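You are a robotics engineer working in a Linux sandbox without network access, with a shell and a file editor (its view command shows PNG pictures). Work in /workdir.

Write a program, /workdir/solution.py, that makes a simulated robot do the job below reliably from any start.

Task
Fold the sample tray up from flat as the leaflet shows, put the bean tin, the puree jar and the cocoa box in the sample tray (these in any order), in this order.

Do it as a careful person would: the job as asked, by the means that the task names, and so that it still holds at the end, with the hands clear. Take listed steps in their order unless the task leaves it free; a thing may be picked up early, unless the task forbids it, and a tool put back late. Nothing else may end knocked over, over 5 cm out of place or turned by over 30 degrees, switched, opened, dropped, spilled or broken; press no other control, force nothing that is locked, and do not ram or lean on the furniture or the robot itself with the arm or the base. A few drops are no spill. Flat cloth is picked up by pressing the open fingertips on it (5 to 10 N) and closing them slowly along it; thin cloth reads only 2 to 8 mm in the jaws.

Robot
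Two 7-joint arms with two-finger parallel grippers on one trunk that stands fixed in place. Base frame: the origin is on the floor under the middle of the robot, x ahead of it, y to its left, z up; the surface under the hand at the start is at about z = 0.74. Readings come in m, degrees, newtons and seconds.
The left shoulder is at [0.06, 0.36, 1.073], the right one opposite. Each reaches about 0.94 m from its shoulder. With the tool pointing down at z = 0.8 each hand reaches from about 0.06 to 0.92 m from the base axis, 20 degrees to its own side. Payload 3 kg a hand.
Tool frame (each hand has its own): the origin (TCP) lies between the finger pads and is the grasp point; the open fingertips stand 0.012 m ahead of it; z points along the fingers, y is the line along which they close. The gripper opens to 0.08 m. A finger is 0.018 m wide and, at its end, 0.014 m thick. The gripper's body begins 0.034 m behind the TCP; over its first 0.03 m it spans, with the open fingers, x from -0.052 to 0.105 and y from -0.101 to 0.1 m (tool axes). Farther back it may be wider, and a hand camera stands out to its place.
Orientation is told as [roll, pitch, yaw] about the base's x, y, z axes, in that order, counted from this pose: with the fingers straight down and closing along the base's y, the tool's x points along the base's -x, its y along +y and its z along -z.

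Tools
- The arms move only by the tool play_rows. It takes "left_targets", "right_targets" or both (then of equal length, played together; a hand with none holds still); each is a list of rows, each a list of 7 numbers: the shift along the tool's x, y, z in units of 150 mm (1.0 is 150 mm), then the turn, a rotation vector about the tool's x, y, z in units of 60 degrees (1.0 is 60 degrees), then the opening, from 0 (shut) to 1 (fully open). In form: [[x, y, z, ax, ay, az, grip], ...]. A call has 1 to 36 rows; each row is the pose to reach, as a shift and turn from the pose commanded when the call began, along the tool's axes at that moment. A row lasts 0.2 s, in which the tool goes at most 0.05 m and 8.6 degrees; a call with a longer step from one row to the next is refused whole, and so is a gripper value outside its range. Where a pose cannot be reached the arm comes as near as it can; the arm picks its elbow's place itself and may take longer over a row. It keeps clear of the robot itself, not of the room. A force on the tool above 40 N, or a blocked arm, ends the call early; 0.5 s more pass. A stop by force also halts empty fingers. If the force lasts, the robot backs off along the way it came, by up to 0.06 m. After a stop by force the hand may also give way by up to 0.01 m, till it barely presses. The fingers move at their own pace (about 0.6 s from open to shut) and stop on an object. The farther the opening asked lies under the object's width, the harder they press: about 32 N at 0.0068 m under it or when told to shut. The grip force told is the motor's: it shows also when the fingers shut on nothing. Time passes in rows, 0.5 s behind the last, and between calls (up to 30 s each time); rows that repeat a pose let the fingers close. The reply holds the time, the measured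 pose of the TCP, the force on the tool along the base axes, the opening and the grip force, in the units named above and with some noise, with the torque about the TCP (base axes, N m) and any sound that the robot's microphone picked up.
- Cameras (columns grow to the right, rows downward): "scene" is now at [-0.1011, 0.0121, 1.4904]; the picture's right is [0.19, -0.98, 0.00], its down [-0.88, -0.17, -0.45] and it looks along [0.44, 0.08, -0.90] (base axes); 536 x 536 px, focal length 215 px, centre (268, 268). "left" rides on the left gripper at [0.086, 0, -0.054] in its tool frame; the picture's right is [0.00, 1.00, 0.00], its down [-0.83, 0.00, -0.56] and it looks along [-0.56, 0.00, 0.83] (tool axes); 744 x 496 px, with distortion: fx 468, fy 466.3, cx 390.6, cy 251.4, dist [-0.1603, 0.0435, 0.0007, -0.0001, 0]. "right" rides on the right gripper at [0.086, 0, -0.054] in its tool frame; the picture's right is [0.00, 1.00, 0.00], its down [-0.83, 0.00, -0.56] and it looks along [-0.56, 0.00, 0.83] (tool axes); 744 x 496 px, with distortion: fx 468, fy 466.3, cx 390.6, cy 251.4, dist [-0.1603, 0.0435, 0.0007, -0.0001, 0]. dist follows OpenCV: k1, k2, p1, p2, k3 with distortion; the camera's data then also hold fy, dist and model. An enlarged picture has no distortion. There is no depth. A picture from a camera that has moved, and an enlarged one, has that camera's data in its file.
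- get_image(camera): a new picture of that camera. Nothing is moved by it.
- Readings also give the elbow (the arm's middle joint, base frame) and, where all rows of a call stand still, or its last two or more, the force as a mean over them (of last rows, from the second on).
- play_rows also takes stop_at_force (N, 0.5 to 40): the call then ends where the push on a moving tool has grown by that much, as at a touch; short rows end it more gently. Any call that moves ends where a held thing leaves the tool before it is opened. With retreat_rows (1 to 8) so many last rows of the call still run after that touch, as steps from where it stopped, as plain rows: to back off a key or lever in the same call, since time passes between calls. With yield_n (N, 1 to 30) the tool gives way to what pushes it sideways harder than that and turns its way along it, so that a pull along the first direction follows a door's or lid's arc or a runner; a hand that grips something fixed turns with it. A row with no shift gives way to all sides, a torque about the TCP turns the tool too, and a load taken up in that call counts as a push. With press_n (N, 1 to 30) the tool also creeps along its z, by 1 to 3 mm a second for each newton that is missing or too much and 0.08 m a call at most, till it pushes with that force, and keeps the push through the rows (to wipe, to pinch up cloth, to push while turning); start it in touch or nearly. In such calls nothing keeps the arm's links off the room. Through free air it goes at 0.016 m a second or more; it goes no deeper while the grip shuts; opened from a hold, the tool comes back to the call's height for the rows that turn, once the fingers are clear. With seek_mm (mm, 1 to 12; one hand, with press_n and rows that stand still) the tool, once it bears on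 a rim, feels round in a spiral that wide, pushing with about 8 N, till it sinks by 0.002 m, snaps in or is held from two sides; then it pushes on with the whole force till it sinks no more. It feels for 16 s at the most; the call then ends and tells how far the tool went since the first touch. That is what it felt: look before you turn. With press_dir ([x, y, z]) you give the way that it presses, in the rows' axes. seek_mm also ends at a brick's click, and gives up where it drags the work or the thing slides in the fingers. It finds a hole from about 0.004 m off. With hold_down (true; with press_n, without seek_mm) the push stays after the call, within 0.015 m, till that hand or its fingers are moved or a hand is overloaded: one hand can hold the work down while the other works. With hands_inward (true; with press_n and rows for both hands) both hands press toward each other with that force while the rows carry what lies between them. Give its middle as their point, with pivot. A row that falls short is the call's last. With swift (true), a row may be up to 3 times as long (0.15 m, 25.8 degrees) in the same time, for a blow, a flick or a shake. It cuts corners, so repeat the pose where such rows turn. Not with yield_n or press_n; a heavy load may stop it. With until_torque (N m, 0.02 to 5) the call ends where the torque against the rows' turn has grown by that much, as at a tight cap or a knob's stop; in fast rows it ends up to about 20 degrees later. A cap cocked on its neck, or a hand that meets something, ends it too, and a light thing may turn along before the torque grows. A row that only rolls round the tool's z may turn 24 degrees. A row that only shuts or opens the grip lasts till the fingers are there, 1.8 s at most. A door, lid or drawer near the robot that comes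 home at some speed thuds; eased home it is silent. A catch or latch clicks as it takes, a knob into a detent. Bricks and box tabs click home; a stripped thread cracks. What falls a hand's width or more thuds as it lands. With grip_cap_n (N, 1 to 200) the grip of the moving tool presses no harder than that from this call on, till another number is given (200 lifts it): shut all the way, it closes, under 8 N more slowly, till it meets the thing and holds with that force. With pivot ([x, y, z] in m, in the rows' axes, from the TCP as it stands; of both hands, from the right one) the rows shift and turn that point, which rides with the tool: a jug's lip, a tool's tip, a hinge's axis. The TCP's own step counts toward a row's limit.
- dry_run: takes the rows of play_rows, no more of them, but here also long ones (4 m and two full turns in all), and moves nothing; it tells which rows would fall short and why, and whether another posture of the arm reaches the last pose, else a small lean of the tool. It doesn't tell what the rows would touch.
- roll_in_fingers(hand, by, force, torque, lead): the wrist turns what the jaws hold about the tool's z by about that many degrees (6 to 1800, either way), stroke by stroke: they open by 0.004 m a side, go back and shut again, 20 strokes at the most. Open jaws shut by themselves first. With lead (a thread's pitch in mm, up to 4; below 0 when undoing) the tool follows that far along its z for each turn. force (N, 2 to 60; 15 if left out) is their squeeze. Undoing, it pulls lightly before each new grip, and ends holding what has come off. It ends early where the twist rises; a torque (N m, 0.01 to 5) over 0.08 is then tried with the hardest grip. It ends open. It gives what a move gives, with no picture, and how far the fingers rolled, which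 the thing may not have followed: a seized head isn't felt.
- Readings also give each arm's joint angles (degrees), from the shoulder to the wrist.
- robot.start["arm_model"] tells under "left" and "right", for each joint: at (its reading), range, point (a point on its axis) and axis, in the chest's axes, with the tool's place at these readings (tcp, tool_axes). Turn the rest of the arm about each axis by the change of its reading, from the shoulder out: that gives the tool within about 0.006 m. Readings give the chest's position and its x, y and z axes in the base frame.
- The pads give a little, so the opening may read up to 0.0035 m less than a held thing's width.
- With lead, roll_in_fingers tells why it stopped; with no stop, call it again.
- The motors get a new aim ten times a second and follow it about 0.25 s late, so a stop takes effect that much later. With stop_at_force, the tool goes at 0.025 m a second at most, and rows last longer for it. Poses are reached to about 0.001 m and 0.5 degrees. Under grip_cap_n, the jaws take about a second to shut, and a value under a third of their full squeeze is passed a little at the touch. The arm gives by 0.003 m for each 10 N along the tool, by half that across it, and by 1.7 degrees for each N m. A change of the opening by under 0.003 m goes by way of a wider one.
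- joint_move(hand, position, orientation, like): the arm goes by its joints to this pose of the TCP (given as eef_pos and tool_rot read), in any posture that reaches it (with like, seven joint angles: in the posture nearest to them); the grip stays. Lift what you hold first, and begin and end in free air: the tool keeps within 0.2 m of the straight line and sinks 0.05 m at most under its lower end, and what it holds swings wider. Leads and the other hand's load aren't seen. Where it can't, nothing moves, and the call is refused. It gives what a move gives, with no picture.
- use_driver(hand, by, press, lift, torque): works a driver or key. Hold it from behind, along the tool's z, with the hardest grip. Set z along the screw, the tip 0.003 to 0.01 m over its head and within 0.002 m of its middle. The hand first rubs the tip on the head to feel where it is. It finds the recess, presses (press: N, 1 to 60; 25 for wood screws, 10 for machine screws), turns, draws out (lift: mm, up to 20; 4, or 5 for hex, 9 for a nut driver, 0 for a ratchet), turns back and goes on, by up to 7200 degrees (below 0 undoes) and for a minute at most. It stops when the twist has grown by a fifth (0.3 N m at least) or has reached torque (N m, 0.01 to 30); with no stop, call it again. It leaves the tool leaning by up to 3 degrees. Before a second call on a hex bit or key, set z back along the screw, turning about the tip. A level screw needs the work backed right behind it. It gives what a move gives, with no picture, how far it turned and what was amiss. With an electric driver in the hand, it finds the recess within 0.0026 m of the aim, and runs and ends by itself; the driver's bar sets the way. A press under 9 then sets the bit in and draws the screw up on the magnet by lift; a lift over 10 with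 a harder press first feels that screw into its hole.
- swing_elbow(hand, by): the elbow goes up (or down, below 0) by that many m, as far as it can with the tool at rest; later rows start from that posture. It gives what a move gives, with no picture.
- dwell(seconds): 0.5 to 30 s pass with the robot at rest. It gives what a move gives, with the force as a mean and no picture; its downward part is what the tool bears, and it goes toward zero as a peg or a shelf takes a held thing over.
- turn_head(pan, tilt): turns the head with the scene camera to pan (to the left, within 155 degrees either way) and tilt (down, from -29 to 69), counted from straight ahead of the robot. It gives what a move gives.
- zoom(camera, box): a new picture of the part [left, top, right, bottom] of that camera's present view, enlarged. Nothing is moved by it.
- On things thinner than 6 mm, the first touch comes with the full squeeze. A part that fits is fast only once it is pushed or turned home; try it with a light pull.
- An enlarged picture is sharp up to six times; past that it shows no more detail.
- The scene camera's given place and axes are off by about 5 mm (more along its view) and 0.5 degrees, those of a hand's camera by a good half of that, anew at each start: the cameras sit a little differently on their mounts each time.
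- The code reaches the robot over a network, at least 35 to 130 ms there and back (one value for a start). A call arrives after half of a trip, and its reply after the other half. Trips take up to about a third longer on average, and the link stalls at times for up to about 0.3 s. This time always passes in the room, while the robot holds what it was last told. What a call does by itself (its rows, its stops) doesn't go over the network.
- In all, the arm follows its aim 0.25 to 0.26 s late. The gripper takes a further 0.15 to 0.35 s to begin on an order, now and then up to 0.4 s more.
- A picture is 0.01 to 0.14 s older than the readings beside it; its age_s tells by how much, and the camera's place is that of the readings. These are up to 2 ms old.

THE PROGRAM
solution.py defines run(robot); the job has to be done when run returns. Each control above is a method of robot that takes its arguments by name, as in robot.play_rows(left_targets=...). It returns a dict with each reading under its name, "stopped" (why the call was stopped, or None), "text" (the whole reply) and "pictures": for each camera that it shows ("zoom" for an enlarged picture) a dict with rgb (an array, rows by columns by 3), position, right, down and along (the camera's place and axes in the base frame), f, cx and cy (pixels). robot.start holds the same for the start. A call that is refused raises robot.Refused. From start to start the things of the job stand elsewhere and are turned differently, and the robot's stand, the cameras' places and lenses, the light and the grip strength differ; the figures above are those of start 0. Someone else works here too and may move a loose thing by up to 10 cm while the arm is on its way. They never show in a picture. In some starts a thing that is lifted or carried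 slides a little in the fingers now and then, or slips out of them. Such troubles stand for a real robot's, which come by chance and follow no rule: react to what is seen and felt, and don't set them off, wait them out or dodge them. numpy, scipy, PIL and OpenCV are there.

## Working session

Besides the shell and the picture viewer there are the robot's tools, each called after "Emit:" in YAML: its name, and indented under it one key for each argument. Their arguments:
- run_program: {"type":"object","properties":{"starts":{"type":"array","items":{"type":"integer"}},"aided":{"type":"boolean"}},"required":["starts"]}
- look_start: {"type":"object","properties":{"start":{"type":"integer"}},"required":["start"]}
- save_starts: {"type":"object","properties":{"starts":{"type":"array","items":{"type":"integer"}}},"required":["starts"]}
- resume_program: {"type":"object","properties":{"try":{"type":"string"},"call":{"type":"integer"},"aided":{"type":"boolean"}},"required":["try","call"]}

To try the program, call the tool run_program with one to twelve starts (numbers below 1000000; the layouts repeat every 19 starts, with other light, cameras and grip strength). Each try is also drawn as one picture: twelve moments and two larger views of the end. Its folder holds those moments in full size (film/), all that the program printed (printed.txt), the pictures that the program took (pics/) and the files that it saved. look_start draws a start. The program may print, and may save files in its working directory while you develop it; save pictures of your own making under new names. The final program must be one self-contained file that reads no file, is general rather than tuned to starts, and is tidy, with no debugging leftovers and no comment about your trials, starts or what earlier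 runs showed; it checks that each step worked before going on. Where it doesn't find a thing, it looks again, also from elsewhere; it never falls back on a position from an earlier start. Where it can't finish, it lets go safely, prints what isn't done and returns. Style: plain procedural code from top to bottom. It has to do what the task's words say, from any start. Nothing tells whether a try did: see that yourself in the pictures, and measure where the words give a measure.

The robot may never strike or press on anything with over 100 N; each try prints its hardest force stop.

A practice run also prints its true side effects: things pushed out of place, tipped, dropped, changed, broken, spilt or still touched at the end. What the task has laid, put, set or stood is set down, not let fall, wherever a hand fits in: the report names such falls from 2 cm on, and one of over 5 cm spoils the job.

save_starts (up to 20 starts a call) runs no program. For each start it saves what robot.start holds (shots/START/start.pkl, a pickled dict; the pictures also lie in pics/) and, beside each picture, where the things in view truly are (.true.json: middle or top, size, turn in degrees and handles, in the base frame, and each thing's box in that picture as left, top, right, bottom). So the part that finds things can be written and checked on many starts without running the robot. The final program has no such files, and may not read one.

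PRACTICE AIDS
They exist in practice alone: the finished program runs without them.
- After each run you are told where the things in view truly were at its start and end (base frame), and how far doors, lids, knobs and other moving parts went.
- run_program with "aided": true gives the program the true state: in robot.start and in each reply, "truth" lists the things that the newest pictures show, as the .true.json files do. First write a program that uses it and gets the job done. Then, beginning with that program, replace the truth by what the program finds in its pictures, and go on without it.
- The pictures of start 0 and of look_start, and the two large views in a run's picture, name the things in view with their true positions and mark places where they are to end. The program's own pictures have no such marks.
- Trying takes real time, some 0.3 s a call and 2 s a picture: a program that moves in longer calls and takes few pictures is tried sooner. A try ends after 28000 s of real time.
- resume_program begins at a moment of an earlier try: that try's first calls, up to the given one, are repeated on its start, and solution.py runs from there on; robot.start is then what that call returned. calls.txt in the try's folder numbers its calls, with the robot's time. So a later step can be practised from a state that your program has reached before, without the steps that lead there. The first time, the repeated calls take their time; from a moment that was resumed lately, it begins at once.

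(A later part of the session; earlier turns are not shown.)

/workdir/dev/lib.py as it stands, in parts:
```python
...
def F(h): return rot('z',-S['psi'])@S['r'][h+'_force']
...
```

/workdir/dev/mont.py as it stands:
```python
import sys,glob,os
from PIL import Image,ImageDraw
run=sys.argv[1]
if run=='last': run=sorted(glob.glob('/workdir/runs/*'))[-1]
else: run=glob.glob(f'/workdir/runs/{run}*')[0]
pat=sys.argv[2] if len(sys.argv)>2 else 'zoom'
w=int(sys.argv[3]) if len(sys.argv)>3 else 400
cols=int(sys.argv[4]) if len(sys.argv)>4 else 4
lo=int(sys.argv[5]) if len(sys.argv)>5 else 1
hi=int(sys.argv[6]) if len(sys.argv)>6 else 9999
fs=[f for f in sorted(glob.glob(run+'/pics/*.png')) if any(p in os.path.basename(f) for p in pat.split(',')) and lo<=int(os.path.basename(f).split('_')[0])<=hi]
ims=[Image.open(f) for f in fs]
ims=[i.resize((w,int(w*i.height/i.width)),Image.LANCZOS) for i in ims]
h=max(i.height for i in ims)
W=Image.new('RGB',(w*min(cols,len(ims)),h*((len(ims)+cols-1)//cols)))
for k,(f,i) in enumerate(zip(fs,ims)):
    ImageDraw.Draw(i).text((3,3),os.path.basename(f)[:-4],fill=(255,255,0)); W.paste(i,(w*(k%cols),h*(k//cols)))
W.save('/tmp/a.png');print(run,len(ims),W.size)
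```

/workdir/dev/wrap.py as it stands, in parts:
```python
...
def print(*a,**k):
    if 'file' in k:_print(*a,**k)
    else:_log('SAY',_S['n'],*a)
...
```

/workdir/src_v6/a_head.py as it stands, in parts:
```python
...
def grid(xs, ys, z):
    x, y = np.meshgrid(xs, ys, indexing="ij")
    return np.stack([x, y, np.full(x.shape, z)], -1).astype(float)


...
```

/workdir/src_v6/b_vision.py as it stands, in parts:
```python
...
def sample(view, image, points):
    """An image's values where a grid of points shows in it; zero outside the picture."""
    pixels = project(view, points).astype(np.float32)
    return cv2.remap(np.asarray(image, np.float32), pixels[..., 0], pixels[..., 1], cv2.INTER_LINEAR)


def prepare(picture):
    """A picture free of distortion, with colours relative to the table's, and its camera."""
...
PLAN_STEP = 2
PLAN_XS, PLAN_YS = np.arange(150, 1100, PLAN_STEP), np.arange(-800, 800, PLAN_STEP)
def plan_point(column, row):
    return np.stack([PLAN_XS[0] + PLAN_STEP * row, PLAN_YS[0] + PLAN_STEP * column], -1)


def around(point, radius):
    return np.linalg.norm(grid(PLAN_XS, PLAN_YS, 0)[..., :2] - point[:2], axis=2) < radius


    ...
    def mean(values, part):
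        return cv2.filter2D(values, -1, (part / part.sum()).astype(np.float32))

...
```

View /tmp/a.png

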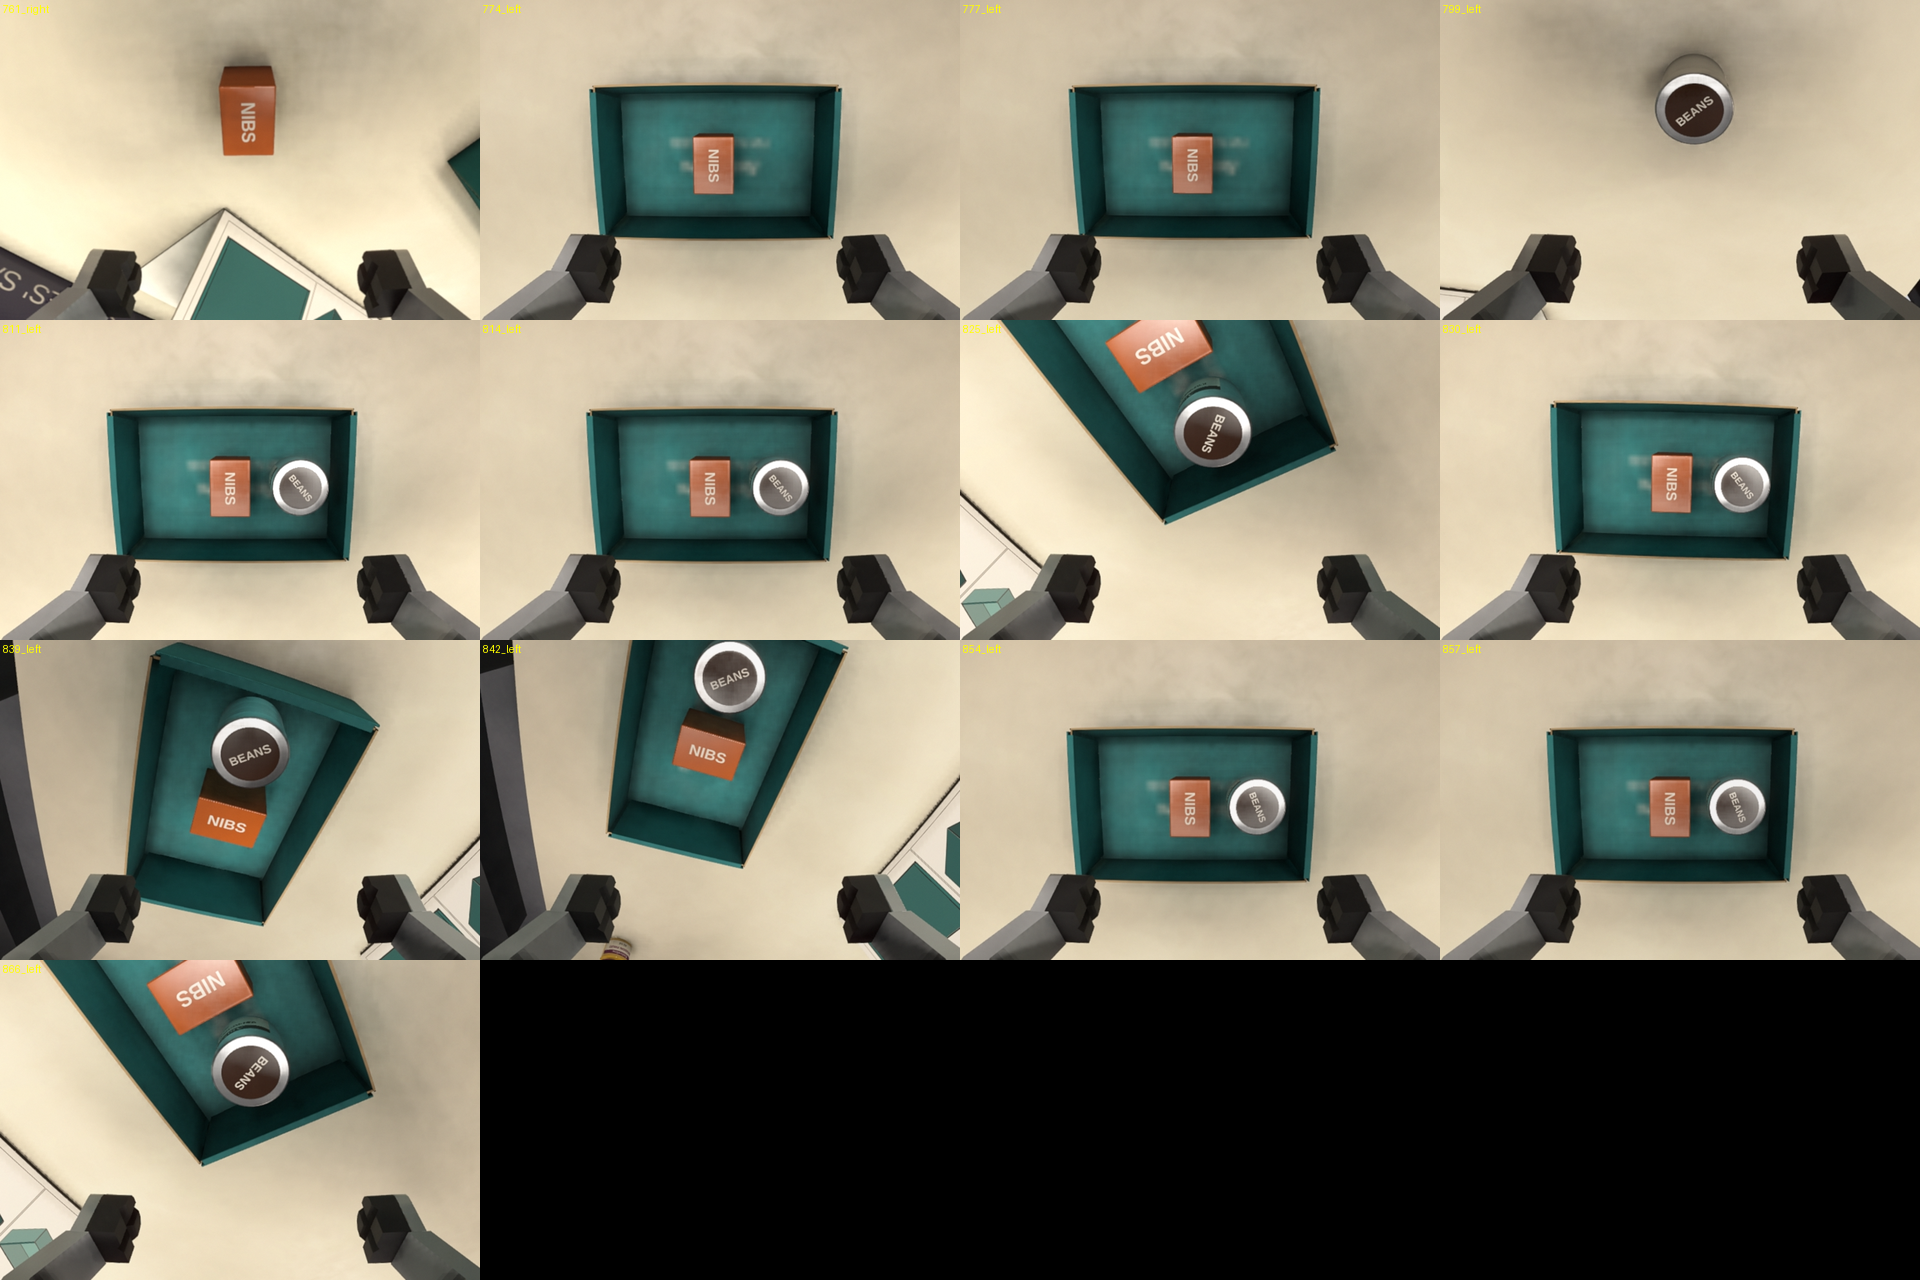

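```bash
cd /workdir && ls runs/070_start2020/pics/*.png | xargs -n1 basename | sort -n | tail -75 | tr '\n' ' '; echo; grep -nE "get_image|zoom" runs/070_start2020/calls.txt | tail -62 | awk '{print $2,$4}' | tr '\n' ';'; echo; wc -l runs/070_start2020/calls.txt; head -5 runs/070_start2020/calls.txt; ls runs/070_start2020; cat runs/070_start2020/printed.txt; cat dev/wrap.py
```

```text
661_left.png 665_scene.png 666_zoom.png 667_zoom.png 668_zoom.png 670_scene.png 671_zoom.png 672_zoom.png 673_zoom.png 675_scene.png 676_zoom.png 677_zoom.png 678_zoom.png 681_left.png 736_left.png 739_left.png 744_scene.png 745_zoom.png 746_zoom.png 747_zoom.png 749_scene.png 750_zoom.png 751_zoom.png 752_zoom.png 754_scene.png 755_zoom.png 756_zoom.png 757_zoom.png 761_right.png 774_left.png 777_left.png 782_scene.png 783_zoom.png 784_zoom.png 785_zoom.png 787_scene.png 788_zoom.png 789_zoom.png 790_zoom.png 792_scene.png 793_zoom.png 794_zoom.png 795_zoom.png 799_left.png 811_left.png 814_left.png 818_scene.png 819_zoom.png 820_zoom.png 821_zoom.png 825_left.png 830_left.png 833_scene.png 834_zoom.png 835_zoom.png 836_zoom.png 839_left.png 842_left.png 854_left.png 857_left.png 860_scene.png 861_zoom.png 862_zoom.png 863_zoom.png 866_left.png 874_left.png 878_left.png 883_left.png 886_left.png 889_scene.png 890_zoom.png 891_zoom.png 892_zoom.png 896_right.png 909_left.png 
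951.4 get_image;1054.5 get_image;1057.8 get_image;1065.8 get_image;1066.0 zoom;1066.1 zoom;1066.2 zoom;1068.5 get_image;1068.6 zoom;1068.6 zoom;1068.7 zoom;1071.0 get_image;1071.1 zoom;1071.2 zoom;1071.2 zoom;1077.2 get_image;1109.5 get_image;1112.8 get_image;1120.8 get_image;1121.0 zoom;1121.0 zoom;1121.1 zoom;1123.2 get_image;1123.3 zoom;1123.4 zoom;1123.4 zoom;1125.6 get_image;1125.9 zoom;1126.0 zoom;1126.0 zoom;1131.0 get_image;1160.1 get_image;1163.4 get_image;1170.6 get_image;1170.8 zoom;1170.8 zoom;1170.9 zoom;1177.6 get_image;1186.9 get_image;1192.5 get_image;1192.7 zoom;1192.8 zoom;1192.9 zoom;1198.8 get_image;1201.9 get_image;1229.0 get_image;1232.2 get_image;1237.8 get_image;1238.0 zoom;1238.1 zoom;1238.2 zoom;1244.0 get_image;1258.3 get_image;1264.8 get_image;1273.3 get_image;1276.5 get_image;1282.2 get_image;1282.4 zoom;1282.4 zoom;1282.5 zoom;1286.9 get_image;1318.2 get_image;
866 runs/070_start2020/calls.txt
1 2.9 s play_rows
2 4.3 s play_rows
3 5.3 s play_rows
4 6.4 s turn_head
5 6.4 s get_image
calls.txt
film
film.png
pics
printed.txt
solution.py
Standing the puree jar aside: the puree jar is not in the fingers.
Trying to raise the near long wall: stopped in row 3 (right hand): the force on the tool passed its limit at 40 N (the readings are from after the stop); the commanded pose is now the measured one.
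Trying to put the bean tin in the tray: the fingers met something beside the bean tin.
Trying to put the bean tin in the tray: stopped in row 10 (left hand): the held thing left the tool; the commanded pose is now the measured one.
Trying to put the bean tin in the tray: the fingers met something beside the bean tin.
The tray is folded, and all three things stand in it.


# ---- dev wrapper
import sys as _sys, pickle as _pk, traceback as _tb, time as _time
_T0=_time.strftime('%H:%M:%S');_LOG=open('log.txt','w');_S={'n':0,'T':{},'bot':None}
def _log(*a): print(' '.join(str(np.round(x,1).tolist() if isinstance(x,(np.ndarray,float)) else x) for x in a).replace(', ',' '),file=_LOG,flush=True)
class _Proxy:
    def __init__(s,r): s._r=r;s.start=r.start;s.Refused=r.Refused
    def __getattr__(s,name):
        def f(**k):
            fr=_sys._getframe(1);st=[]
            while fr and fr.f_code.co_name!='run':
                if 'bot' in fr.f_locals:_S['bot']=fr.f_locals['bot']
                st.append(fr.f_code.co_name);fr=fr.f_back
            b=_S['bot'];r=getattr(s._r,name)(**k);_S['n']+=1;m=[f"#{_S['n']}",'<'.join([x for x in st if x not in('play','look','w')][:2])]
            t=r.get('truth')
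            if t:
                for x in (t['things'] if isinstance(t,dict) else t):_S['T'][x['name']]=x
            if name in('play_rows','dwell'):
                o=SimpleNamespace(reading=r,tray=b.tray)
                for h in SIDES:
                    if h+'_targets' in k or name=='dwell':m+=[h[0],to_frame(b.tray,measured(o,h)[0]),'F',force(o,h),'g%.1f'%finger_gap(o,h)]
                m+=[l.replace('the force on the tool','F').replace('(the readings are from after the stop); the commanded pose is now the measured one','').split('; the commanded pose now')[0][:200] for l in r['text'].split('\n') if not l.startswith(('t:','left_','right_','chest','head','left joints','right joints','stops so far'))]
                m.append('t%.0f'%r['t'])
                m.append('j%.0f,%.0f'%(r['left_joint angles'][2],r['right_joint angles'][2]))
            elif name in('swing_elbow','joint_move'):m+=[name,k['hand'],np.array(r[k['hand']+'_joint angles']),r['stopped']]
            else:m+=[name,k.get('camera','')]
            _log(*m);return r
        return f
def _true():
    T=_S['T']
    if 'sample tray' not in T:return ''
    t=T['sample tray'];sh=lambda n:''.join(w[0] for w in n.split()[2:])
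    return 'TRUE '+str([round(t['centre'][0]*1e3),round(t['centre'][1]*1e3),t['yaw']%180-90])+' '+' '.join(f"{sh(n)}={t['now']:.0f}" for n,t in sorted(T.items()) if abs(t.get('now',0))>1.5)
def _after(name,fn):
    g=globals()[name]
    def w(*a,**k):
        try:r=g(*a,**k)
        except Exception as e:_log('RAISE',name,e);raise
        fn(r,*a);return r
    globals()[name]=w
def _err(n,f):
    t=_S['T'].get(n)
    return n.split()[1]+' '+('NONE' if f is None else str(np.round(f).astype(int).tolist())+('' if not t else ' e%.0f,%.0f'%(f[0]-t['centre'][0]*1e3,f[1]-t['centre'][1]*1e3)+(',%.0f'%wrap(f[2]-t['yaw']+90,180) if n=='cocoa box' else '')+(' TILT%.0f'%t['tilt'] if t['tilt']>3 else '')))
def _save(b): _pk.dump({k:v for k,v in vars(b).items() if k not in('robot','reading','table')}|{'table':b.table and {k:(np.packbits(v>0) if k in('top','bare') else v) for k,v in vars(b.table).items()}},open(f"state{_S['n']}.pkl",'wb'))
_after('survey',lambda r,b:(_log('SURVEY',_S['n'],b.tray,*[_err(n,f) for n,f in b.things.items()],'edge',b.table.edge,float(b.table.depth))))
_after('inspect',lambda r,b,*a:(_log('INSPECT',_S['n'],b.tray,[round(float(b.folds[k])) for k in b.loose],_true()),_save(b)))
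_after('grasp',lambda r,b,n,h,*a:_log('GRASP',_S['n'],_err(n,b.things[n]),h,'yaw',float(b.aim[h][3]),'gap',finger_gap(b,h)))
for _n in('slide','drag','crease_long_wall','roll_end','press_tabs','move_thing'):_after(_n,lambda r,*a,_n=_n:_log('DONE',_n,_S['n'],r))
_after('look_inside',lambda r,b:_log('INSIDE',*[_err(n,f) for n,f in b.packed.items()]))
_print=print
def print(*a,**k):
    if 'file' in k:_print(*a,**k)
    else:_log('SAY',_S['n'],*a)
_run=run
def run(robot):
    try:
        (globals().get('main') or _run)(_Proxy(robot))
    except Exception:_log('CRASH',_tb.format_exc())
    _log('END',_S['n'],'cpu',_time.process_time(),'wall',_time.strftime('%H:%M:%S'),'from',_T0)
def _resume(robot,st):
    b=SimpleNamespace(**{'missed':{},'slipped':set(),'last_dropped':None,'head_error':np.zeros(2),**st});b.robot=robot;b.reading=robot.start if 'left_eef_pos' in robot.start else None
    b.aim={h:(np.insert(a,5,0) if len(a)==6 else a) for h,a in b.aim.items()}
    t=dict(b.table)
    for k in('top','bare'):t[k]=np.unpackbits(t[k])[:len(PLAN_XS)*len(PLAN_YS)].reshape(len(PLAN_XS),-1)
    b.table=SimpleNamespace(**t);_S['bot']=b
    return b
```

```bash
cd /workdir && cat src/b_vision.py
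```

```text
# ---------------------------------------------------------------- pictures

def project(view, points):
    ray = (points - view.position) @ view.axes.T
    return view.centre + view.f * ray[..., :2] / np.maximum(ray[..., 2:], 1.0)


def unproject(view, pixel, z):
    ray = np.append((pixel - view.centre) / view.f, 1) @ view.axes
    return view.position + ray * (z - view.position[2]) / min(ray[2], -1e-3)


def in_picture(view, points):
    pixels = project(view, points)
    return bool((pixels > 0).all() and (pixels < view.bright.shape[::-1]).all())


def sample(view, image, points):
    """An image's values where a grid of points shows in it; zero outside the picture."""
    pixels = project(view, points).astype(np.float32)
    return cv2.remap(np.asarray(image, np.float32), pixels[..., 0], pixels[..., 1], cv2.INTER_LINEAR)


def prepare(picture):
    """A picture free of distortion, with colours relative to the table's, and its camera."""
    rgb, f = np.ascontiguousarray(picture["rgb"]), picture["f"]
    centre = np.array([picture["cx"], picture["cy"]]) - 0.5
    if picture.get("dist") is not None:
        lens = np.array([[f, 0, centre[0]], [0, picture["fy"], centre[1]], [0, 0, 1]])
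        f = 0.92 * f
        ideal = np.array([[f, 0, centre[0]], [0, f, centre[1]], [0, 0, 1]])
        rgb = cv2.undistort(rgb, lens, np.array(picture["dist"], float), None, ideal)
    view = SimpleNamespace(position=np.array(picture["position"]) * 1000 - TABLE_TOP, f=f, centre=centre,
                           axes=np.array([picture[name] for name in ("right", "down", "along")]))
    rgb = cv2.GaussianBlur(rgb.astype(np.float32), (0, 0), 0.7)
    seen = sample(view, rgb, grid(np.arange(300, 800, 5), np.arange(-600, 600, 5), 0)).reshape(-1, 3)
    pale = seen[(seen[:, 0] > 0.85 * seen[:, 1]) & (seen[:, 0] < 1.3 * seen[:, 1]) & (seen[:, 1] > 30)]
    if len(pale) < 20:
        raise Trouble("the table is not in the picture")
    view.colour = rgb / np.median(pale[pale[:, 1] >= np.median(pale[:, 1])], axis=0)
    view.bright = view.colour.mean(axis=2)
    red = (view.colour[..., 0] + 0.02) / (view.colour[..., 1] + 0.02)
    blue = (view.colour[..., 2] + 0.02) / (view.colour[..., 1] + 0.02)
    view.teal = (red < 0.68) & (blue > 0.9) & (blue < 1.5)
    view.orange = (red > 1.15) & (red - 1 > 0.7 * (1 - blue)) & (blue < 1.15)
    view.purple = (red > 1.22) & (blue > 1.3) & (view.bright > 0.18)
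    view.cream = (abs(red - 1) < 0.09) & (abs(blue - 1) < 0.09) & (view.bright > 0.45)
    return view


def covered(view, evidence, panels):
    """The sum of the evidence within the outline that convex panels have in a picture."""
    canvas = np.zeros(evidence.shape, np.uint8)
    for panel in panels:
        corners = np.round(np.clip(project(view, panel), -4000, 4000) * 16).astype(np.int32)
        cv2.fillConvexPoly(canvas, cv2.convexHull(corners), 1, shift=4)
    return cv2.mean(evidence, canvas)[0] * cv2.countNonZero(canvas)


def climb(score, start, steps, moves=None):
    """The values that score best, by a pattern search with shrinking steps."""
    values = np.array(start, float)
    moves = np.eye(len(values)) if moves is None else moves
    best = score(values)
    for step in steps:
        for _ in range(12):
            before = best
            for change in np.vstack([moves, -moves]) * step:
                trial = score(values + change)
                if trial > best:
                    values, best = values + change, trial
            if best == before:
                break
    return values


def blobs(mask, least):
    """The outlines of a mask's connected parts, largest first."""
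    outlines = cv2.findContours(mask.astype(np.uint8), cv2.RETR_EXTERNAL, cv2.CHAIN_APPROX_NONE)[0]
    return sorted((o for o in outlines if cv2.contourArea(o) >= least), key=cv2.contourArea, reverse=True)


def filled(shape, outline):
    return cv2.fillPoly(np.zeros(shape, np.uint8), [outline], 1)


# ---------------------------------------------------------------- finding the tray, the table and the things

PLAN_STEP = 2
PLAN_XS, PLAN_YS = np.arange(150, 1100, PLAN_STEP), np.arange(-800, 800, PLAN_STEP)


def plan_point(column, row):
    return np.stack([PLAN_XS[0] + PLAN_STEP * row, PLAN_YS[0] + PLAN_STEP * column], -1)


def around(point, radius):
    return np.linalg.norm(grid(PLAN_XS, PLAN_YS, 0)[..., :2] - point[:2], axis=2) < radius


def within(region, point):
    row, column = np.round((point[:2] - plan_point(0, 0)) / PLAN_STEP).astype(int)
    return 0 <= row < region.shape[0] and 0 <= column < region.shape[1] and bool(region[row, column])


def angles_to_try(crease):
    if crease in EARS:
        return range(-28, 101, 4)
    if crease in (NEAR, FAR):
        return range(0, 105, 4)
    return range(0, 91, 10) if crease[0] == "outer" else range(0, 181, 15)


def card_evidence(view):
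    """One where a picture shows card, minus one where it shows table, and zero on the fingers."""
    table = ~view.teal & (view.bright > 0.3) & (view.colour[..., 2] < 1.15 * view.colour[..., 0])
    return view.teal.astype(np.float32) - table


def seeming_place(view, guess):
    """Where the middle of the flat blank seems to be in a picture, its height included."""
    evidence, panels = card_evidence(view), tray_panels(FLAT)

    def score(values):
        x, y, z, turn = values
        return covered(view, evidence, [to_world((x, y, turn / 2), panel) + (0, 0, z) for panel in panels])

    return climb(score, (guess[0], guess[1], 0, 2 * guess[2]), (8, 4, 2, 1, 0.5, 0.25))[:3]


def fit_tray(view, guess, folds, loose=(), close=False):
    """The tray's frame and the angles of its loose creases that explain a picture best, or None."""
    teal, evidence = view.teal.astype(np.float32), card_evidence(view)
    # The card's brown cut edges are redder than its face and darker than the table.
    ridges = cv2.morphologyEx(view.colour[..., 0] - view.colour[..., 2], cv2.MORPH_TOPHAT, np.ones((9, 9)))
    on_table = cv2.dilate(view.teal.astype(np.uint8), np.ones((7, 7))) == 0
    ridges = np.maximum(ridges, on_table * cv2.morphologyEx(view.colour[..., 2], cv2.MORPH_BLACKHAT, np.ones((9, 9))))
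    if close:
        evidence[(ridges > 0.05) & (evidence < 0)] = 0
    ridges = cv2.GaussianBlur(np.clip(ridges / 0.15 - 0.15, 0, 1), (0, 0), 1.5)
    least, most = ([angles_to_try(crease)[k] for crease in loose] for k in (0, -1))

    def state(values):
        return values[:3] * (1, 1, 0.5), {**folds, **dict(zip(loose, np.clip(values[3:], least, most)))}

    def total(image, values):
        frame, angles = state(values)
        return covered(view, image, [to_world(frame, panel) for panel in tray_panels(angles)])

    def score(values):
        frame, angles = state(values)
        lines = sample(view, ridges, to_world(frame, tray_lines(angles))[None]).sum() if close else 0
        # A long wall or an ear counts as folded only if its edge shows there.
        doubt = 600 * sum(angles[side] > 45 for side in (NEAR, FAR)) + 150 * sum(angles[ear] > 45 for ear in EARS)
        return total(evidence, values) + 25 * lines - doubt

    def scan(values, creases):
        trials = np.array(list(product(*map(angles_to_try, creases))))
        candidates = np.tile(values, (len(trials), 1))
        candidates[:, [3 + loose.index(crease) for crease in creases]] = trials
        return max([values, *candidates], key=score)

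    values = np.array([guess[0], guess[1], 2 * guess[2]] + [folds[crease] for crease in loose], float)
    moves = np.eye(len(values))
    groups = [[("outer", end), ("inner", end)] for end in ENDS if ("outer", end) in loose]
    for creases in groups:
        values = scan(values, creases)
    groups += [[crease] for crease in loose if crease in (NEAR, FAR, *EARS)]
    values = climb(score, values, (16, 8, 4, 2, 1), moves[:3])
    # The base may also shift under its walls while their tops stay where they are.
    shear = np.array([1, 0, 0] + [crease if crease in (NEAR, FAR) else 0 for crease in loose])
    for _ in range(2 if loose else 0):
        for creases in groups:
            values = scan(values, creases)
        values = max((values + shear * shift for shift in range(-12, 13, 2)), key=score)
        values = climb(score, values, (2, 1, 0.5), np.vstack([moves, shear]))
    area = total(np.ones_like(teal), values)
    if total(teal, values) > 0.45 * area and total(view.cream.astype(np.float32), values) < 0.2 * area:
        return state(values)
    return None


def find_tray(view, folds):
    """The tray's frame from a wide picture, or None."""
    teal = sample(view, view.teal, grid(PLAN_XS, PLAN_YS, 0)) > 0.5
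    teal[:, abs(PLAN_YS) > 560] = False
    fits = []
    for outline in blobs(cv2.morphologyEx(teal.astype(np.uint8), cv2.MORPH_CLOSE, np.ones((3, 3))), 2500)[:3]:
        rows, columns = np.nonzero(filled(teal.shape, cv2.convexHull(outline)))
        points = plan_point(columns, rows)
        along = np.linalg.eigh(np.cov(points.T))[1][:, 1]
        guess = (*points.mean(axis=0), wrap(np.degrees(np.arctan2(along[1], along[0])) - 90, 180))
        fits.append(fit_tray(view, guess, folds))
    return min((fit[0] for fit in fits if fit), key=lambda frame: np.hypot(frame[0], frame[1]), default=None)


def find_table(view, tray):
    """The table's outline and bare parts, a frame on its near edge, and the depth up to the leaflet."""
    plan = grid(PLAN_XS, PLAN_YS, 0)
    cream = (sample(view, view.cream, plan) > 0.5).astype(np.uint8)
    blank = np.minimum(distance_to_area(plan, tray, -123, 123, -165, 165),
                       distance_to_area(plan, tray, -66, 66, -225, 225))
    solid = cv2.morphologyEx(cream, cv2.MORPH_OPEN, np.ones((9, 9)))
    parts = [o for o in blobs(solid, 1500) if blank[filled(cream.shape, o) > 0].min() < 40]
    if not parts:
        raise Trouble("the table is not found")
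    # The near edge is the line that most of the border lies on; the arms and the blank hide parts of it.
    shown = cv2.fillPoly(np.zeros_like(cream), parts, 1)
    columns = np.flatnonzero((abs(PLAN_YS) < 450) & shown.any(axis=0))
    border = plan_point(columns, shown.argmax(axis=0)[columns])
    edge = max((np.array([x, 0, yaw]) for x in range(150, 600, 2) for yaw in np.arange(-10, 10.1, 0.5)),
               key=lambda line: np.maximum(5 - abs(to_frame(line, border)[:, 0]), 0).sum())
    top = filled(cream.shape, cv2.convexHull(np.vstack(parts))) & (to_frame(edge, plan)[..., 0] > 0)
    drawings = (sample(view, view.teal, plan) > 0.5) & (blank > 15) & (cv2.erode(top, np.ones((15, 15))) > 0)
    drawings = to_frame(edge, plan[cv2.morphologyEx(drawings.astype(np.uint8), cv2.MORPH_OPEN, np.ones((7, 7))) > 0])
    drawings = drawings[drawings[:, 0] > 250]
    if len(drawings) < 200:
        raise Trouble("the leaflet is not found")
    lowest = drawings[drawings[:, 0] < drawings[:, 0].min() + 130]
    return SimpleNamespace(top=top, edge=edge, bare=top & (cream | (blank < 15)), depth=drawings[:, 0].min() - 58,
                           leaflet=(lowest[:, 1].min() - 25, lowest[:, 1].max() + 25))


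def find_tin(view, region):
    """The tin shows a darker disc in a bright ring."""
    image = sample(view, view.colour[..., 2], grid(PLAN_XS, PLAN_YS, THINGS["bean tin"].height))
    widened = cv2.dilate(image, cv2.getStructuringElement(cv2.MORPH_CROSS, (3, 3)))
    x, y = np.meshgrid(*[np.arange(-14, 15) * PLAN_STEP] * 2)
    radius, sector = np.hypot(x, y), np.round(np.arctan2(y, x) * 4 / np.pi) % 8

    def mean(values, part):
        return cv2.filter2D(values, -1, (part / part.sum()).astype(np.float32))

    ring, disc = abs(radius - 21.5) < 1.5, abs(radius - 14.5) < 2
    score = np.min([mean(widened, ring & (sector == k)) - mean(image, disc & (sector == k)) for k in range(8)], axis=0)
    score = np.maximum(score, 0) * region * (mean(image, radius < 17) < 1.0)
    row, column = np.unravel_index(cv2.GaussianBlur(score, (0, 0), 1).argmax(), score.shape)
    return np.array([*plan_point(column, row), 0.0]), score[row, column] / 0.45


def find_jar(view, region):
    """The jar shows its purple lid."""
    purple = sample(view, view.purple, grid(PLAN_XS, PLAN_YS, THINGS["puree jar"].height - 6)) * region > 0.5
    for outline in blobs(purple, 100)[:1]:
        hull = cv2.moments(cv2.convexHull(outline))
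        share = hull["m00"] * PLAN_STEP ** 2 / 1900
        return np.array([*plan_point(hull["m10"] / hull["m00"], hull["m01"] / hull["m00"]), 0.0]), min(share, 1 / share)
    return None, 0.0


def find_box(view, region):
    """The box is orange but for its lettering and a label low on its side; its length is its frame's y."""
    box = THINGS["cocoa box"]
    top, foot = (rectangle(-box.width / 2, box.width / 2, -box.length / 2, box.length / 2, z) for z in (box.height, 0))
    found = (None, 0.0)
    # Glare and lettering leave holes in the top.
    solid = cv2.fillPoly(np.zeros(view.orange.shape, np.uint8), blobs(view.orange, 100), 1)
    for outline in blobs(cv2.morphologyEx(solid, cv2.MORPH_OPEN, np.ones((5, 5))), 150):
        hull = filled(view.orange.shape, cv2.convexHull(outline)).astype(np.float32)
        middle = unproject(view, outline[:, 0].mean(axis=0), 0.7 * box.height)
        area = hull.sum() * (np.linalg.norm(middle - view.position) / view.f) ** 2
        if not (within(region, middle) and 1000 < area < 8000):
            continue
        ones, inside, missing = np.ones_like(hull), 1.2 * hull - 0.2, 1 - hull

        def score(frame):
            return (covered(view, inside, [to_world(frame, np.vstack([top, foot]))])
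                    - covered(view, missing, [to_world(frame, top)]))

        frame = max((climb(score, (*middle[:2], yaw), (8, 4, 2, 1, 0.5)) for yaw in (-60, 0, 60)), key=score)
        lid, body = [to_world(frame, top)], [to_world(frame, np.vstack([top, foot]))]
        match = min(covered(view, hull, lid) / max(covered(view, ones, lid), 1), covered(view, hull, body) / hull.sum())
        if in_picture(view, body[0]) and match ** 2 > found[1]:
            found = (frame, match ** 2)
    return found


def find_fallen(view, region):
    """A thing on its side shows as a patch of its size that is neither table nor card."""
    other = sample(view, ~(view.cream | view.teal) & (view.bright > 0.2), grid(PLAN_XS, PLAN_YS, 26)) > 0.5
    other = cv2.morphologyEx(other.astype(np.uint8), cv2.MORPH_OPEN, np.ones((3, 3))) & region
    other = cv2.morphologyEx(other, cv2.MORPH_CLOSE, np.ones((7, 7)))
    found = (None, 0.0)
    for outline in blobs(cv2.morphologyEx(other, cv2.MORPH_OPEN, np.ones((7, 7))), 250):
        middle, sides, angle = cv2.minAreaRect(outline)
        shares = np.array(sides) * PLAN_STEP / 53
        match = np.minimum(shares, 1 / shares).prod()
        if match > found[1]:
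            found = (np.array([*plan_point(*middle), wrap(-angle, 90)]), match)
    return found


FINDERS = {"bean tin": find_tin, "puree jar": find_jar, "cocoa box": find_box}


def best_sighting(finder, views, region):
    """A thing's frame from the picture that shows it best, or None."""
    frame, match = max((finder(view, region) for view in views), key=lambda found: found[1])
    return frame if match > 0.55 else None
```

```bash
cd /workdir && python3 dev/mont.py 070_start2020 left 480 4 860 920; ls dev; cat runs/070_start2020/pics/811_left.json
```

```text
/workdir/runs/070_start2020 6 (1920, 640)
b.sh
c.sh
e1.py
e10.py
e11.py
e12.py
e12b.py
e13.py
e14.py
e2.py
e3.py
e4.py
e5.py
e6.py
e7.py
e8.py
e9.py
ed.py
f2.py
final_v1.py
final_v2.py
fits.py
fits2.py
fold.py
l.sh
lib.py
lifts.py
m.sh
mk.sh
mont.py
press.py
probe_cal.py
r1.py
r2.py
r3.py
r4.py
r5.py
r6.py
rect.py
s.sh
show.sh
t.sh
t_let.py
v.sh
vt.py
wrap.py
x1.py
{"position": [0.3893, 0.0178, 1.0512], "right": [0.0188, 0.9998, 0.0012], "down": [0.9873, -0.0187, 0.158], "along": [0.158, -0.0018, -0.9874], "f": 468.0, "cx": 390.6, "cy": 251.4, "fy": 466.3, "dist": [-0.1603, 0.0435, 0.0007, -0.0001, 0], "model": "radial", "age_s": 0.023}
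```

View /tmp/a.png

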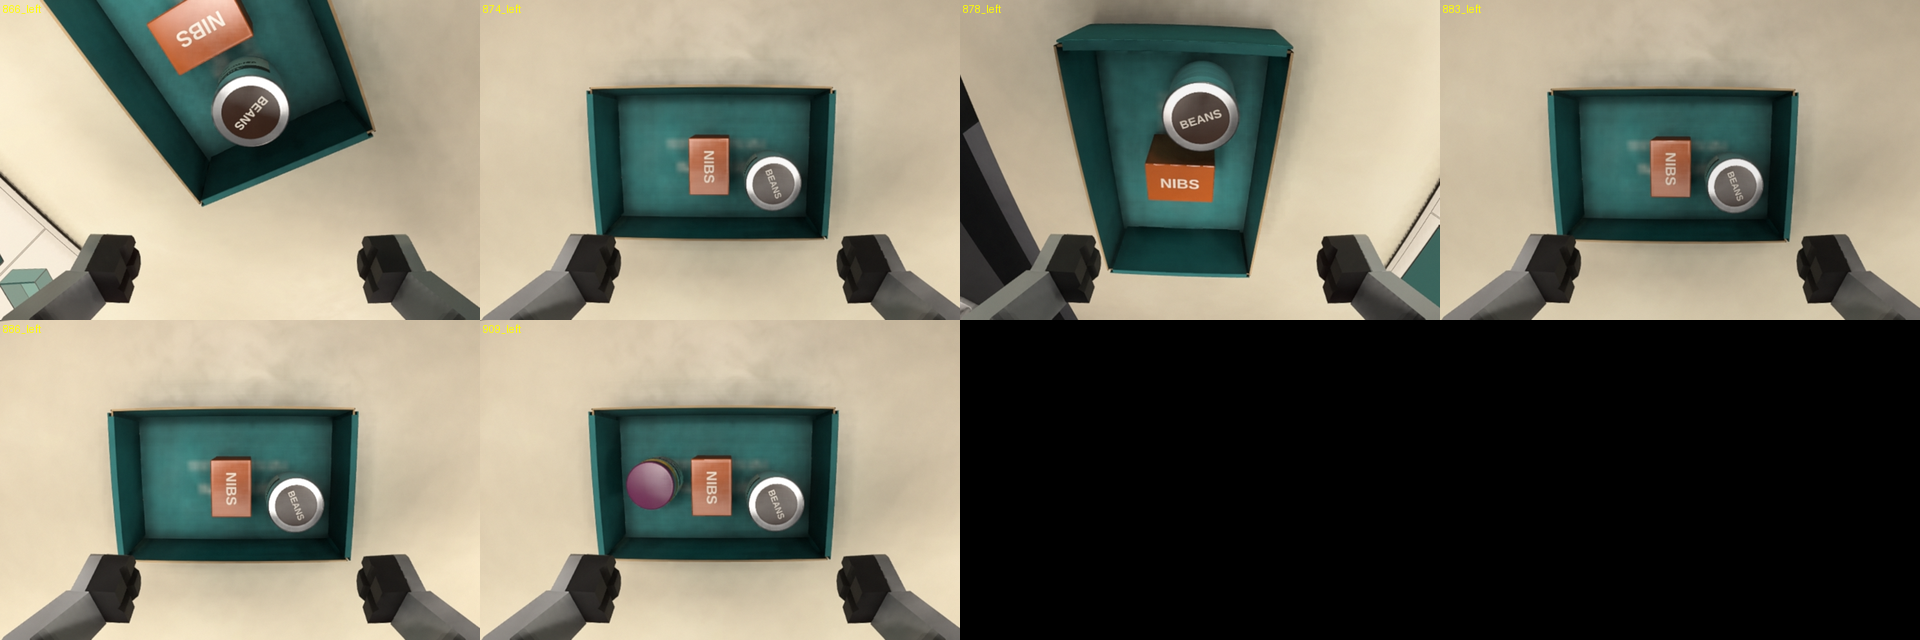

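```bash
cd /workdir && cat dev/lib.py | head -40; cat > /tmp/t1.py <<'E'
import sys,json,glob,numpy as np
from PIL import Image
exec(open('/workdir/src/a_head.py').read()+open('/workdir/src/b_vision.py').read())
def load(f):
    d=json.load(open(f[:-4]+'.json'));d['rgb']=np.array(Image.open(f).convert('RGB'));return prepare(d)
reg=around(np.array([440,0]),120)
for n in (811,814,825,830,839,842,854,857,866,874,878,883,886,909):
    v=load(f'/workdir/runs/070_start2020/pics/{n}_left.png')
    print(n,[ (None if f is None else np.round(f).tolist(),round(float(m),2)) for f,m in (F(v,reg) for F in (find_tin,find_jar,find_box))])
E
python3 /tmp/t1.py
```

```text
import numpy as np, cv2, pickle
from scipy.spatial.transform import Rotation as Rot
R0=np.diag([-1.,1.,-1.])
S={}
class Abort(Exception): pass
LOG=open('log.txt','w')
def log(*a):
    print(' '.join(str(np.round(x,4).tolist() if isinstance(x,(np.ndarray,float)) else x) for x in a).replace(', ',' '),file=LOG,flush=True)
def rot(ax,deg):
    ax={'x':[1,0,0],'y':[0,1,0],'z':[0,0,1]}[ax] if isinstance(ax,str) else ax
    ax=np.array(ax,float)
    return Rot.from_rotvec(ax/np.linalg.norm(ax)*np.radians(deg)).as_matrix()
def V(*a): return np.array(a,float)
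def meas(h,r=None):
    r=r or S['r']
    return np.array(r[h+'_eef_pos']),Rot.from_euler('xyz',r[h+'_tool_rot'],degrees=True).as_matrix()@R0
def init(robot):
    S['robot']=robot;S['r']=robot.start;S['cmd']={h:list(meas(h))+[min(1,robot.start[h+'_finger_gap']/0.08)] for h in('left','right')};S['T']={};S['n']=0
    note(robot.start)
def note(r):
    t=r.get('truth')
    if t:
        for x in (t['things'] if isinstance(t,dict) else t): S['T'][x['name']]=x
def call(name,**k):
    r=getattr(S['robot'],name)(**k);S['n']+=1
    if 'left_eef_pos' in r: S['r']=r
    note(r)
    return r
def pic(cam): return call('get_image',camera=cam)['pictures'][cam]
def proj(p,X):
    d=np.array(X)-p['position']
    return V(p['cx']+p['f']*(d@p['right'])/(d@p['along']),p['cy']+p['f']*(d@p['down'])/(d@p['along']))
def zoom(X,half,cam='scene',p=None):
    p=p or S.get('scene') or pic(cam)
    u,v=proj(p,X);h=half*p['f']/((np.array(X)-p['position'])@p['along'])
    H,W=p['rgb'].shape[:2]
    return call('zoom',camera=cam,box=[int(max(0,u-h)),int(max(0,v-h)),int(min(W,u+h)),int(min(H,v+h))])
def head(pan,tilt):
    call('turn_head',pan=pan,tilt=tilt);S['scene']=pic('scene')
def move(left=None,right=None,step=0.04,turn=8.,hold=0,**kw):
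811 [([436.0, 18.0, 0.0], 0.26), (None, 0.0), ([437.0, -2.0, -92.0], 0.98)]
814 [([436.0, 18.0, 0.0], 0.26), (None, 0.0), ([437.0, -2.0, -92.0], 0.98)]
825 [([442.0, 58.0, 0.0], 0.62), (None, 0.0), (None, 0.0)]
830 [([434.0, 20.0, 0.0], 0.27), (None, 0.0), ([435.0, 0.0, -92.0], 0.98)]
839 [([440.0, 66.0, 0.0], 0.55), (None, 0.0), ([438.0, 5.0, -92.0], 0.97)]
842 [([438.0, 68.0, 0.0], 0.91), (None, 0.0), ([438.0, 5.0, -93.0], 0.97)]
854 [([436.0, 60.0, 0.0], 0.49), (None, 0.0), ([435.0, 0.0, -92.0], 0.99)]
857 [([436.0, 60.0, 0.0], 0.49), (None, 0.0), ([436.0, 0.0, -92.0], 0.98)]
866 [([440.0, 58.0, 0.0], 0.77), (None, 0.0), (None, 0.0)]
874 [([454.0, 56.0, 0.0], 0.51), (None, 0.0), ([436.0, 0.0, -94.0], 0.97)]
878 [([456.0, 62.0, 0.0], 0.77), (None, 0.0), ([439.0, 7.0, -92.0], 0.96)]
883 [([454.0, 56.0, 0.0], 0.48), (None, 0.0), ([436.0, 1.0, -93.0], 0.98)]
886 [([454.0, 56.0, 0.0], 0.48), (None, 0.0), ([436.0, 1.0, -92.0], 0.96)]
909 [([454.0, 56.0, 0.0], 0.45), ([433.0, -56.0, 0.0], 0.79), ([437.0, 1.0, -92.0], 0.98)]
```

```bash
cd /workdir && cat > /tmp/t2.py <<'E'
import sys,json,glob,numpy as np
from PIL import Image
exec(open('/workdir/src/a_head.py').read()+open('/workdir/src/b_vision.py').read())
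def load(f):
    d=json.load(open(f[:-4]+'.json'));d['rgb']=np.array(Image.open(f).convert('RGB'));return prepare(d)
ims=[]
for n,c in ((811,(438,58)),(825,(442,58)),(839,(440,66)),(842,(438,68)),(854,(436,60)),(909,(454,56))):
    v=load(f'/workdir/runs/070_start2020/pics/{n}_left.png')
    g=grid(c[0]+np.arange(-36,36,.25),c[1]+np.arange(-36,36,.25),50)
    im=sample(v,v.colour,g);ims.append(np.clip(im*150,0,255).astype(np.uint8))
    r=np.hypot(g[...,0]-c[0],g[...,1]-c[1])
    print(n,' '.join('%d:%.2f'%(k,np.median(im[...,2][abs(r-k)<.5])) for k in range(2,30,2)), 'mean<17 %.2f'%im[...,2][r<17].mean())
Image.fromarray(np.hstack(ims)).save('/tmp/a.png')
E
python3 /tmp/t2.py; cat dev/vt.py | head -60; ls shots | wc -l; ls -d runs/* | wc -l; du -sh runs
```

```text
811 2:0.72 4:0.64 6:0.59 8:0.59 10:0.59 12:0.59 14:0.60 16:0.64 18:0.84 20:0.97 22:1.12 24:0.67 26:0.46 28:0.42 mean<17 0.64
825 2:0.62 4:0.27 6:0.21 8:0.22 10:0.21 12:0.22 14:0.20 16:0.19 18:0.32 20:0.77 22:0.78 24:0.61 26:0.35 28:0.32 mean<17 0.30
839 2:0.60 4:0.30 6:0.26 8:0.26 10:0.25 12:0.25 14:0.25 16:0.22 18:0.31 20:0.76 22:0.78 24:0.66 26:0.44 28:0.42 mean<17 0.29
842 2:0.37 4:0.44 6:0.38 8:0.39 10:0.40 12:0.44 14:0.42 16:0.45 18:0.64 20:1.23 22:1.24 24:0.79 26:0.37 28:0.34 mean<17 0.45
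854 2:0.75 4:0.59 6:0.58 8:0.61 10:0.62 12:0.64 14:0.64 16:0.62 18:0.67 20:1.28 22:1.41 24:0.96 26:0.43 28:0.39 mean<17 0.64
909 2:0.77 4:0.65 6:0.60 8:0.59 10:0.59 12:0.59 14:0.58 16:0.55 18:0.66 20:1.01 22:1.24 24:0.66 26:0.41 28:0.32 mean<17 0.60
import json,glob,pickle,time,sys,numpy as np,cv2
exec(open('/workdir/src/a_head.py').read()+open('/workdir/src/b_vision.py').read())
def load(f):
    f=f[:-4] if f.endswith('.png') else f
    p=json.load(open(f+'.json'));p['rgb']=cv2.imread(f+'.png')[...,::-1].copy();return p
def truth(s):
    T={}
    for f in glob.glob(f'/workdir/shots/{s}/pics/*.true.json'):
        t=json.load(open(f));t=t['things'] if isinstance(t,dict) else t
        for x in t:T[x['name']]=x
    return T
def draw(view,panels,k=1):
    im=np.clip(view.colour*[190,180,155],0,255).astype('u1')[...,::-1].copy();im=cv2.resize(im,None,fx=k,fy=k,interpolation=cv2.INTER_CUBIC)
    for p in panels: cv2.polylines(im,[np.round(((project(view,p)+.5)*k-.5)*16).astype('i4')],True,(0,0,255),1,cv2.LINE_AA,4)
    return im
def terr(T,n,f,per=180):
    if f is None: return 'NONE'
    t=T[n];return '%.0f,%.0f'%(f[0]-t['centre'][0]*1e3,f[1]-t['centre'][1]*1e3)+(',%.1f'%wrap(f[2]-t['yaw']+90,per) if n in('sample tray','cocoa box') else '')
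19
146
4.2G	runs
```

View /tmp/a.png

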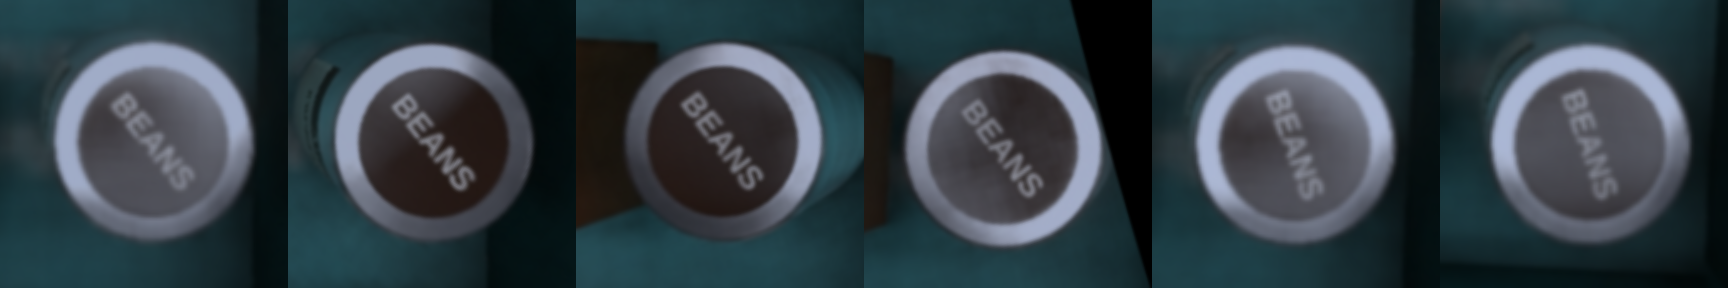

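```bash
cd /workdir && nproc && ls runs | cut -c1-3 | uniq -c | tr '\n' ' ' && ls runs/067_start1014/pics | head -8 && cat > /tmp/t3.py <<'E'
import sys,json,glob,pickle,numpy as np,cv2
from multiprocessing import Pool
cv2.setNumThreads(1)
exec(open('/workdir/src/a_head.py').read()+open('/workdir/src/b_vision.py').read())
def load(f):
    d=json.load(open(f[:-4]+'.json'));d['rgb']=cv2.imread(f)[...,::-1].copy();return prepare(d)
G=grid(PLAN_XS,PLAN_YS,50)
REG=(G[...,0]>230)&(G[...,0]<900)&(abs(G[...,1])<580)
x, y = np.meshgrid(*[np.arange(-14, 15) * PLAN_STEP] * 2)
radius, sector = np.hypot(x, y), np.round(np.arctan2(y, x) * 4 / np.pi) % 8
def mean(values, part): return cv2.filter2D(values, -1, (part / part.sum()).astype(np.float32))
ring, disc = abs(radius - 21.5) < 1.5, abs(radius - 14.5) < 2
def one(f):
    try:v=load(f)
    except Exception as e:return []
    image=sample(v,v.colour[...,2],G);w=cv2.dilate(image,cv2.getStructuringElement(cv2.MORPH_CROSS,(3,3)))
    s=np.sort([mean(w,ring&(sector==k))-mean(image,disc&(sector==k)) for k in range(8)],axis=0)
    m=mean(image,radius<17)
    sc=np.maximum(s[:4].mean(0),0)*REG*(m<1.0);b=cv2.GaussianBlur(sc,(0,0),1);out=[]
    for _ in range(3):
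        r,c=np.unravel_index(b.argmax(),b.shape)
        if sc[r,c]<0.12:break
        p=plan_point(c,r);g=grid(p[0]+np.arange(-40,40,1.),p[1]+np.arange(-40,40,1.),50)
        old=s[0][max(r-2,0):r+3,max(c-2,0):c+3].max()
        out.append((f,p,s[:,r,c].copy(),float(old),float(m[r,c]),np.clip(sample(v,v.colour,g)*[190,180,155],0,255).astype('u1')))
        b[max(r-20,0):r+20,max(c-20,0):c+20]=0
    return out
fs=[f for r in sorted(glob.glob('/workdir/runs/06[3-9]*')+glob.glob('/workdir/runs/070*')) for f in sorted(glob.glob(r+'/pics/*.png')) if 'scene' not in f]
print(len(fs))
with Pool(4) as p: R=[x for o in p.imap(one,fs,20) for x in o]
pickle.dump(R,open('/tmp/tin.pkl','wb'));print(len(R))
E
timeout 570 python3 /tmp/t3.py
```

```text
2
      1 002       1 003       1 004       1 005       1 006       1 007       1 008       1 009       1 010       1 011       1 012       1 013       1 014       1 015       1 016       1 017       1 018       1 019       1 020       1 021       1 022       1 023       1 024       1 025       1 026       1 027       1 028       1 029       1 030       1 031       1 032       1 033       1 034       1 035       1 036       1 037       1 038       1 039       1 040       1 041       1 042       3 043       3 044       1 045       1 046       6 047       1 048       1 049       1 050       1 051       1 052       1 053       1 054      12 055       1 056       1 057       1 058       1 059       1 060       1 061      12 062       1 063       1 064      12 065       8 066      12 067       1 068      10 069       9 070 000_left.json
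000_left.png
000_right.json
000_right.png
000_scene.json
000_scene.png
005_scene.json
005_scene.png
4533
```

```bash
cd /workdir && pkill -f t3.py; sed -i 's/G=grid(PLAN_XS,PLAN_YS,50)/PLAN_XS=np.arange(200,930,2);PLAN_YS=np.arange(-610,610,2);G=grid(PLAN_XS,PLAN_YS,50)/; s/Pool(4)/Pool(2)/' /tmp/t3.py && export OMP_NUM_THREADS=1 OPENBLAS_NUM_THREADS=1 && time python3 /tmp/t3.py
```

```text
4533
11880
real	7m1.839s
user	13m26.841s
sys	0m26.512s
```

```bash
cd /workdir && cat > /tmp/t4.py <<'E'
import pickle,numpy as np,cv2,sys
R=pickle.load(open('/tmp/tin.pkl','rb'))
from PIL import Image,ImageDraw
new=np.array([r[2][:4].mean()/0.45 for r in R]);old=np.array([r[3]/0.45 for r in R])
print(np.histogram(new,np.arange(.2,2.1,.1))[0]);print(np.histogram(old,np.arange(.2,2.1,.1))[0])
sel=[i for i in np.argsort(-new) if old[i]<0.6 and new[i]>0.5]
print(len(sel))
sel=sel[::max(1,len(sel)//240)][:264]
W=Image.new('RGB',(80*22,92*12))
for k,i in enumerate(sel):
    W.paste(Image.fromarray(R[i][5]),(80*(k%22),92*(k//22)));ImageDraw.Draw(W).text((80*(k%22),92*(k//22)+80),'%.2f %.2f %s'%(new[i],old[i],R[i][0].split('_')[-1][0]),fill=(255,255,0))
W.save('/tmp/a.png')
E
python3 /tmp/t4.py
```

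```text
[1150 5013 2552 1174  425  107   76   36   99  101  394  285  102  141
   11   22   67   23]
[2141 1876  770  193   87   55   70  167  215  318  257   95   17   17
   27   55   28   18]
1662
```

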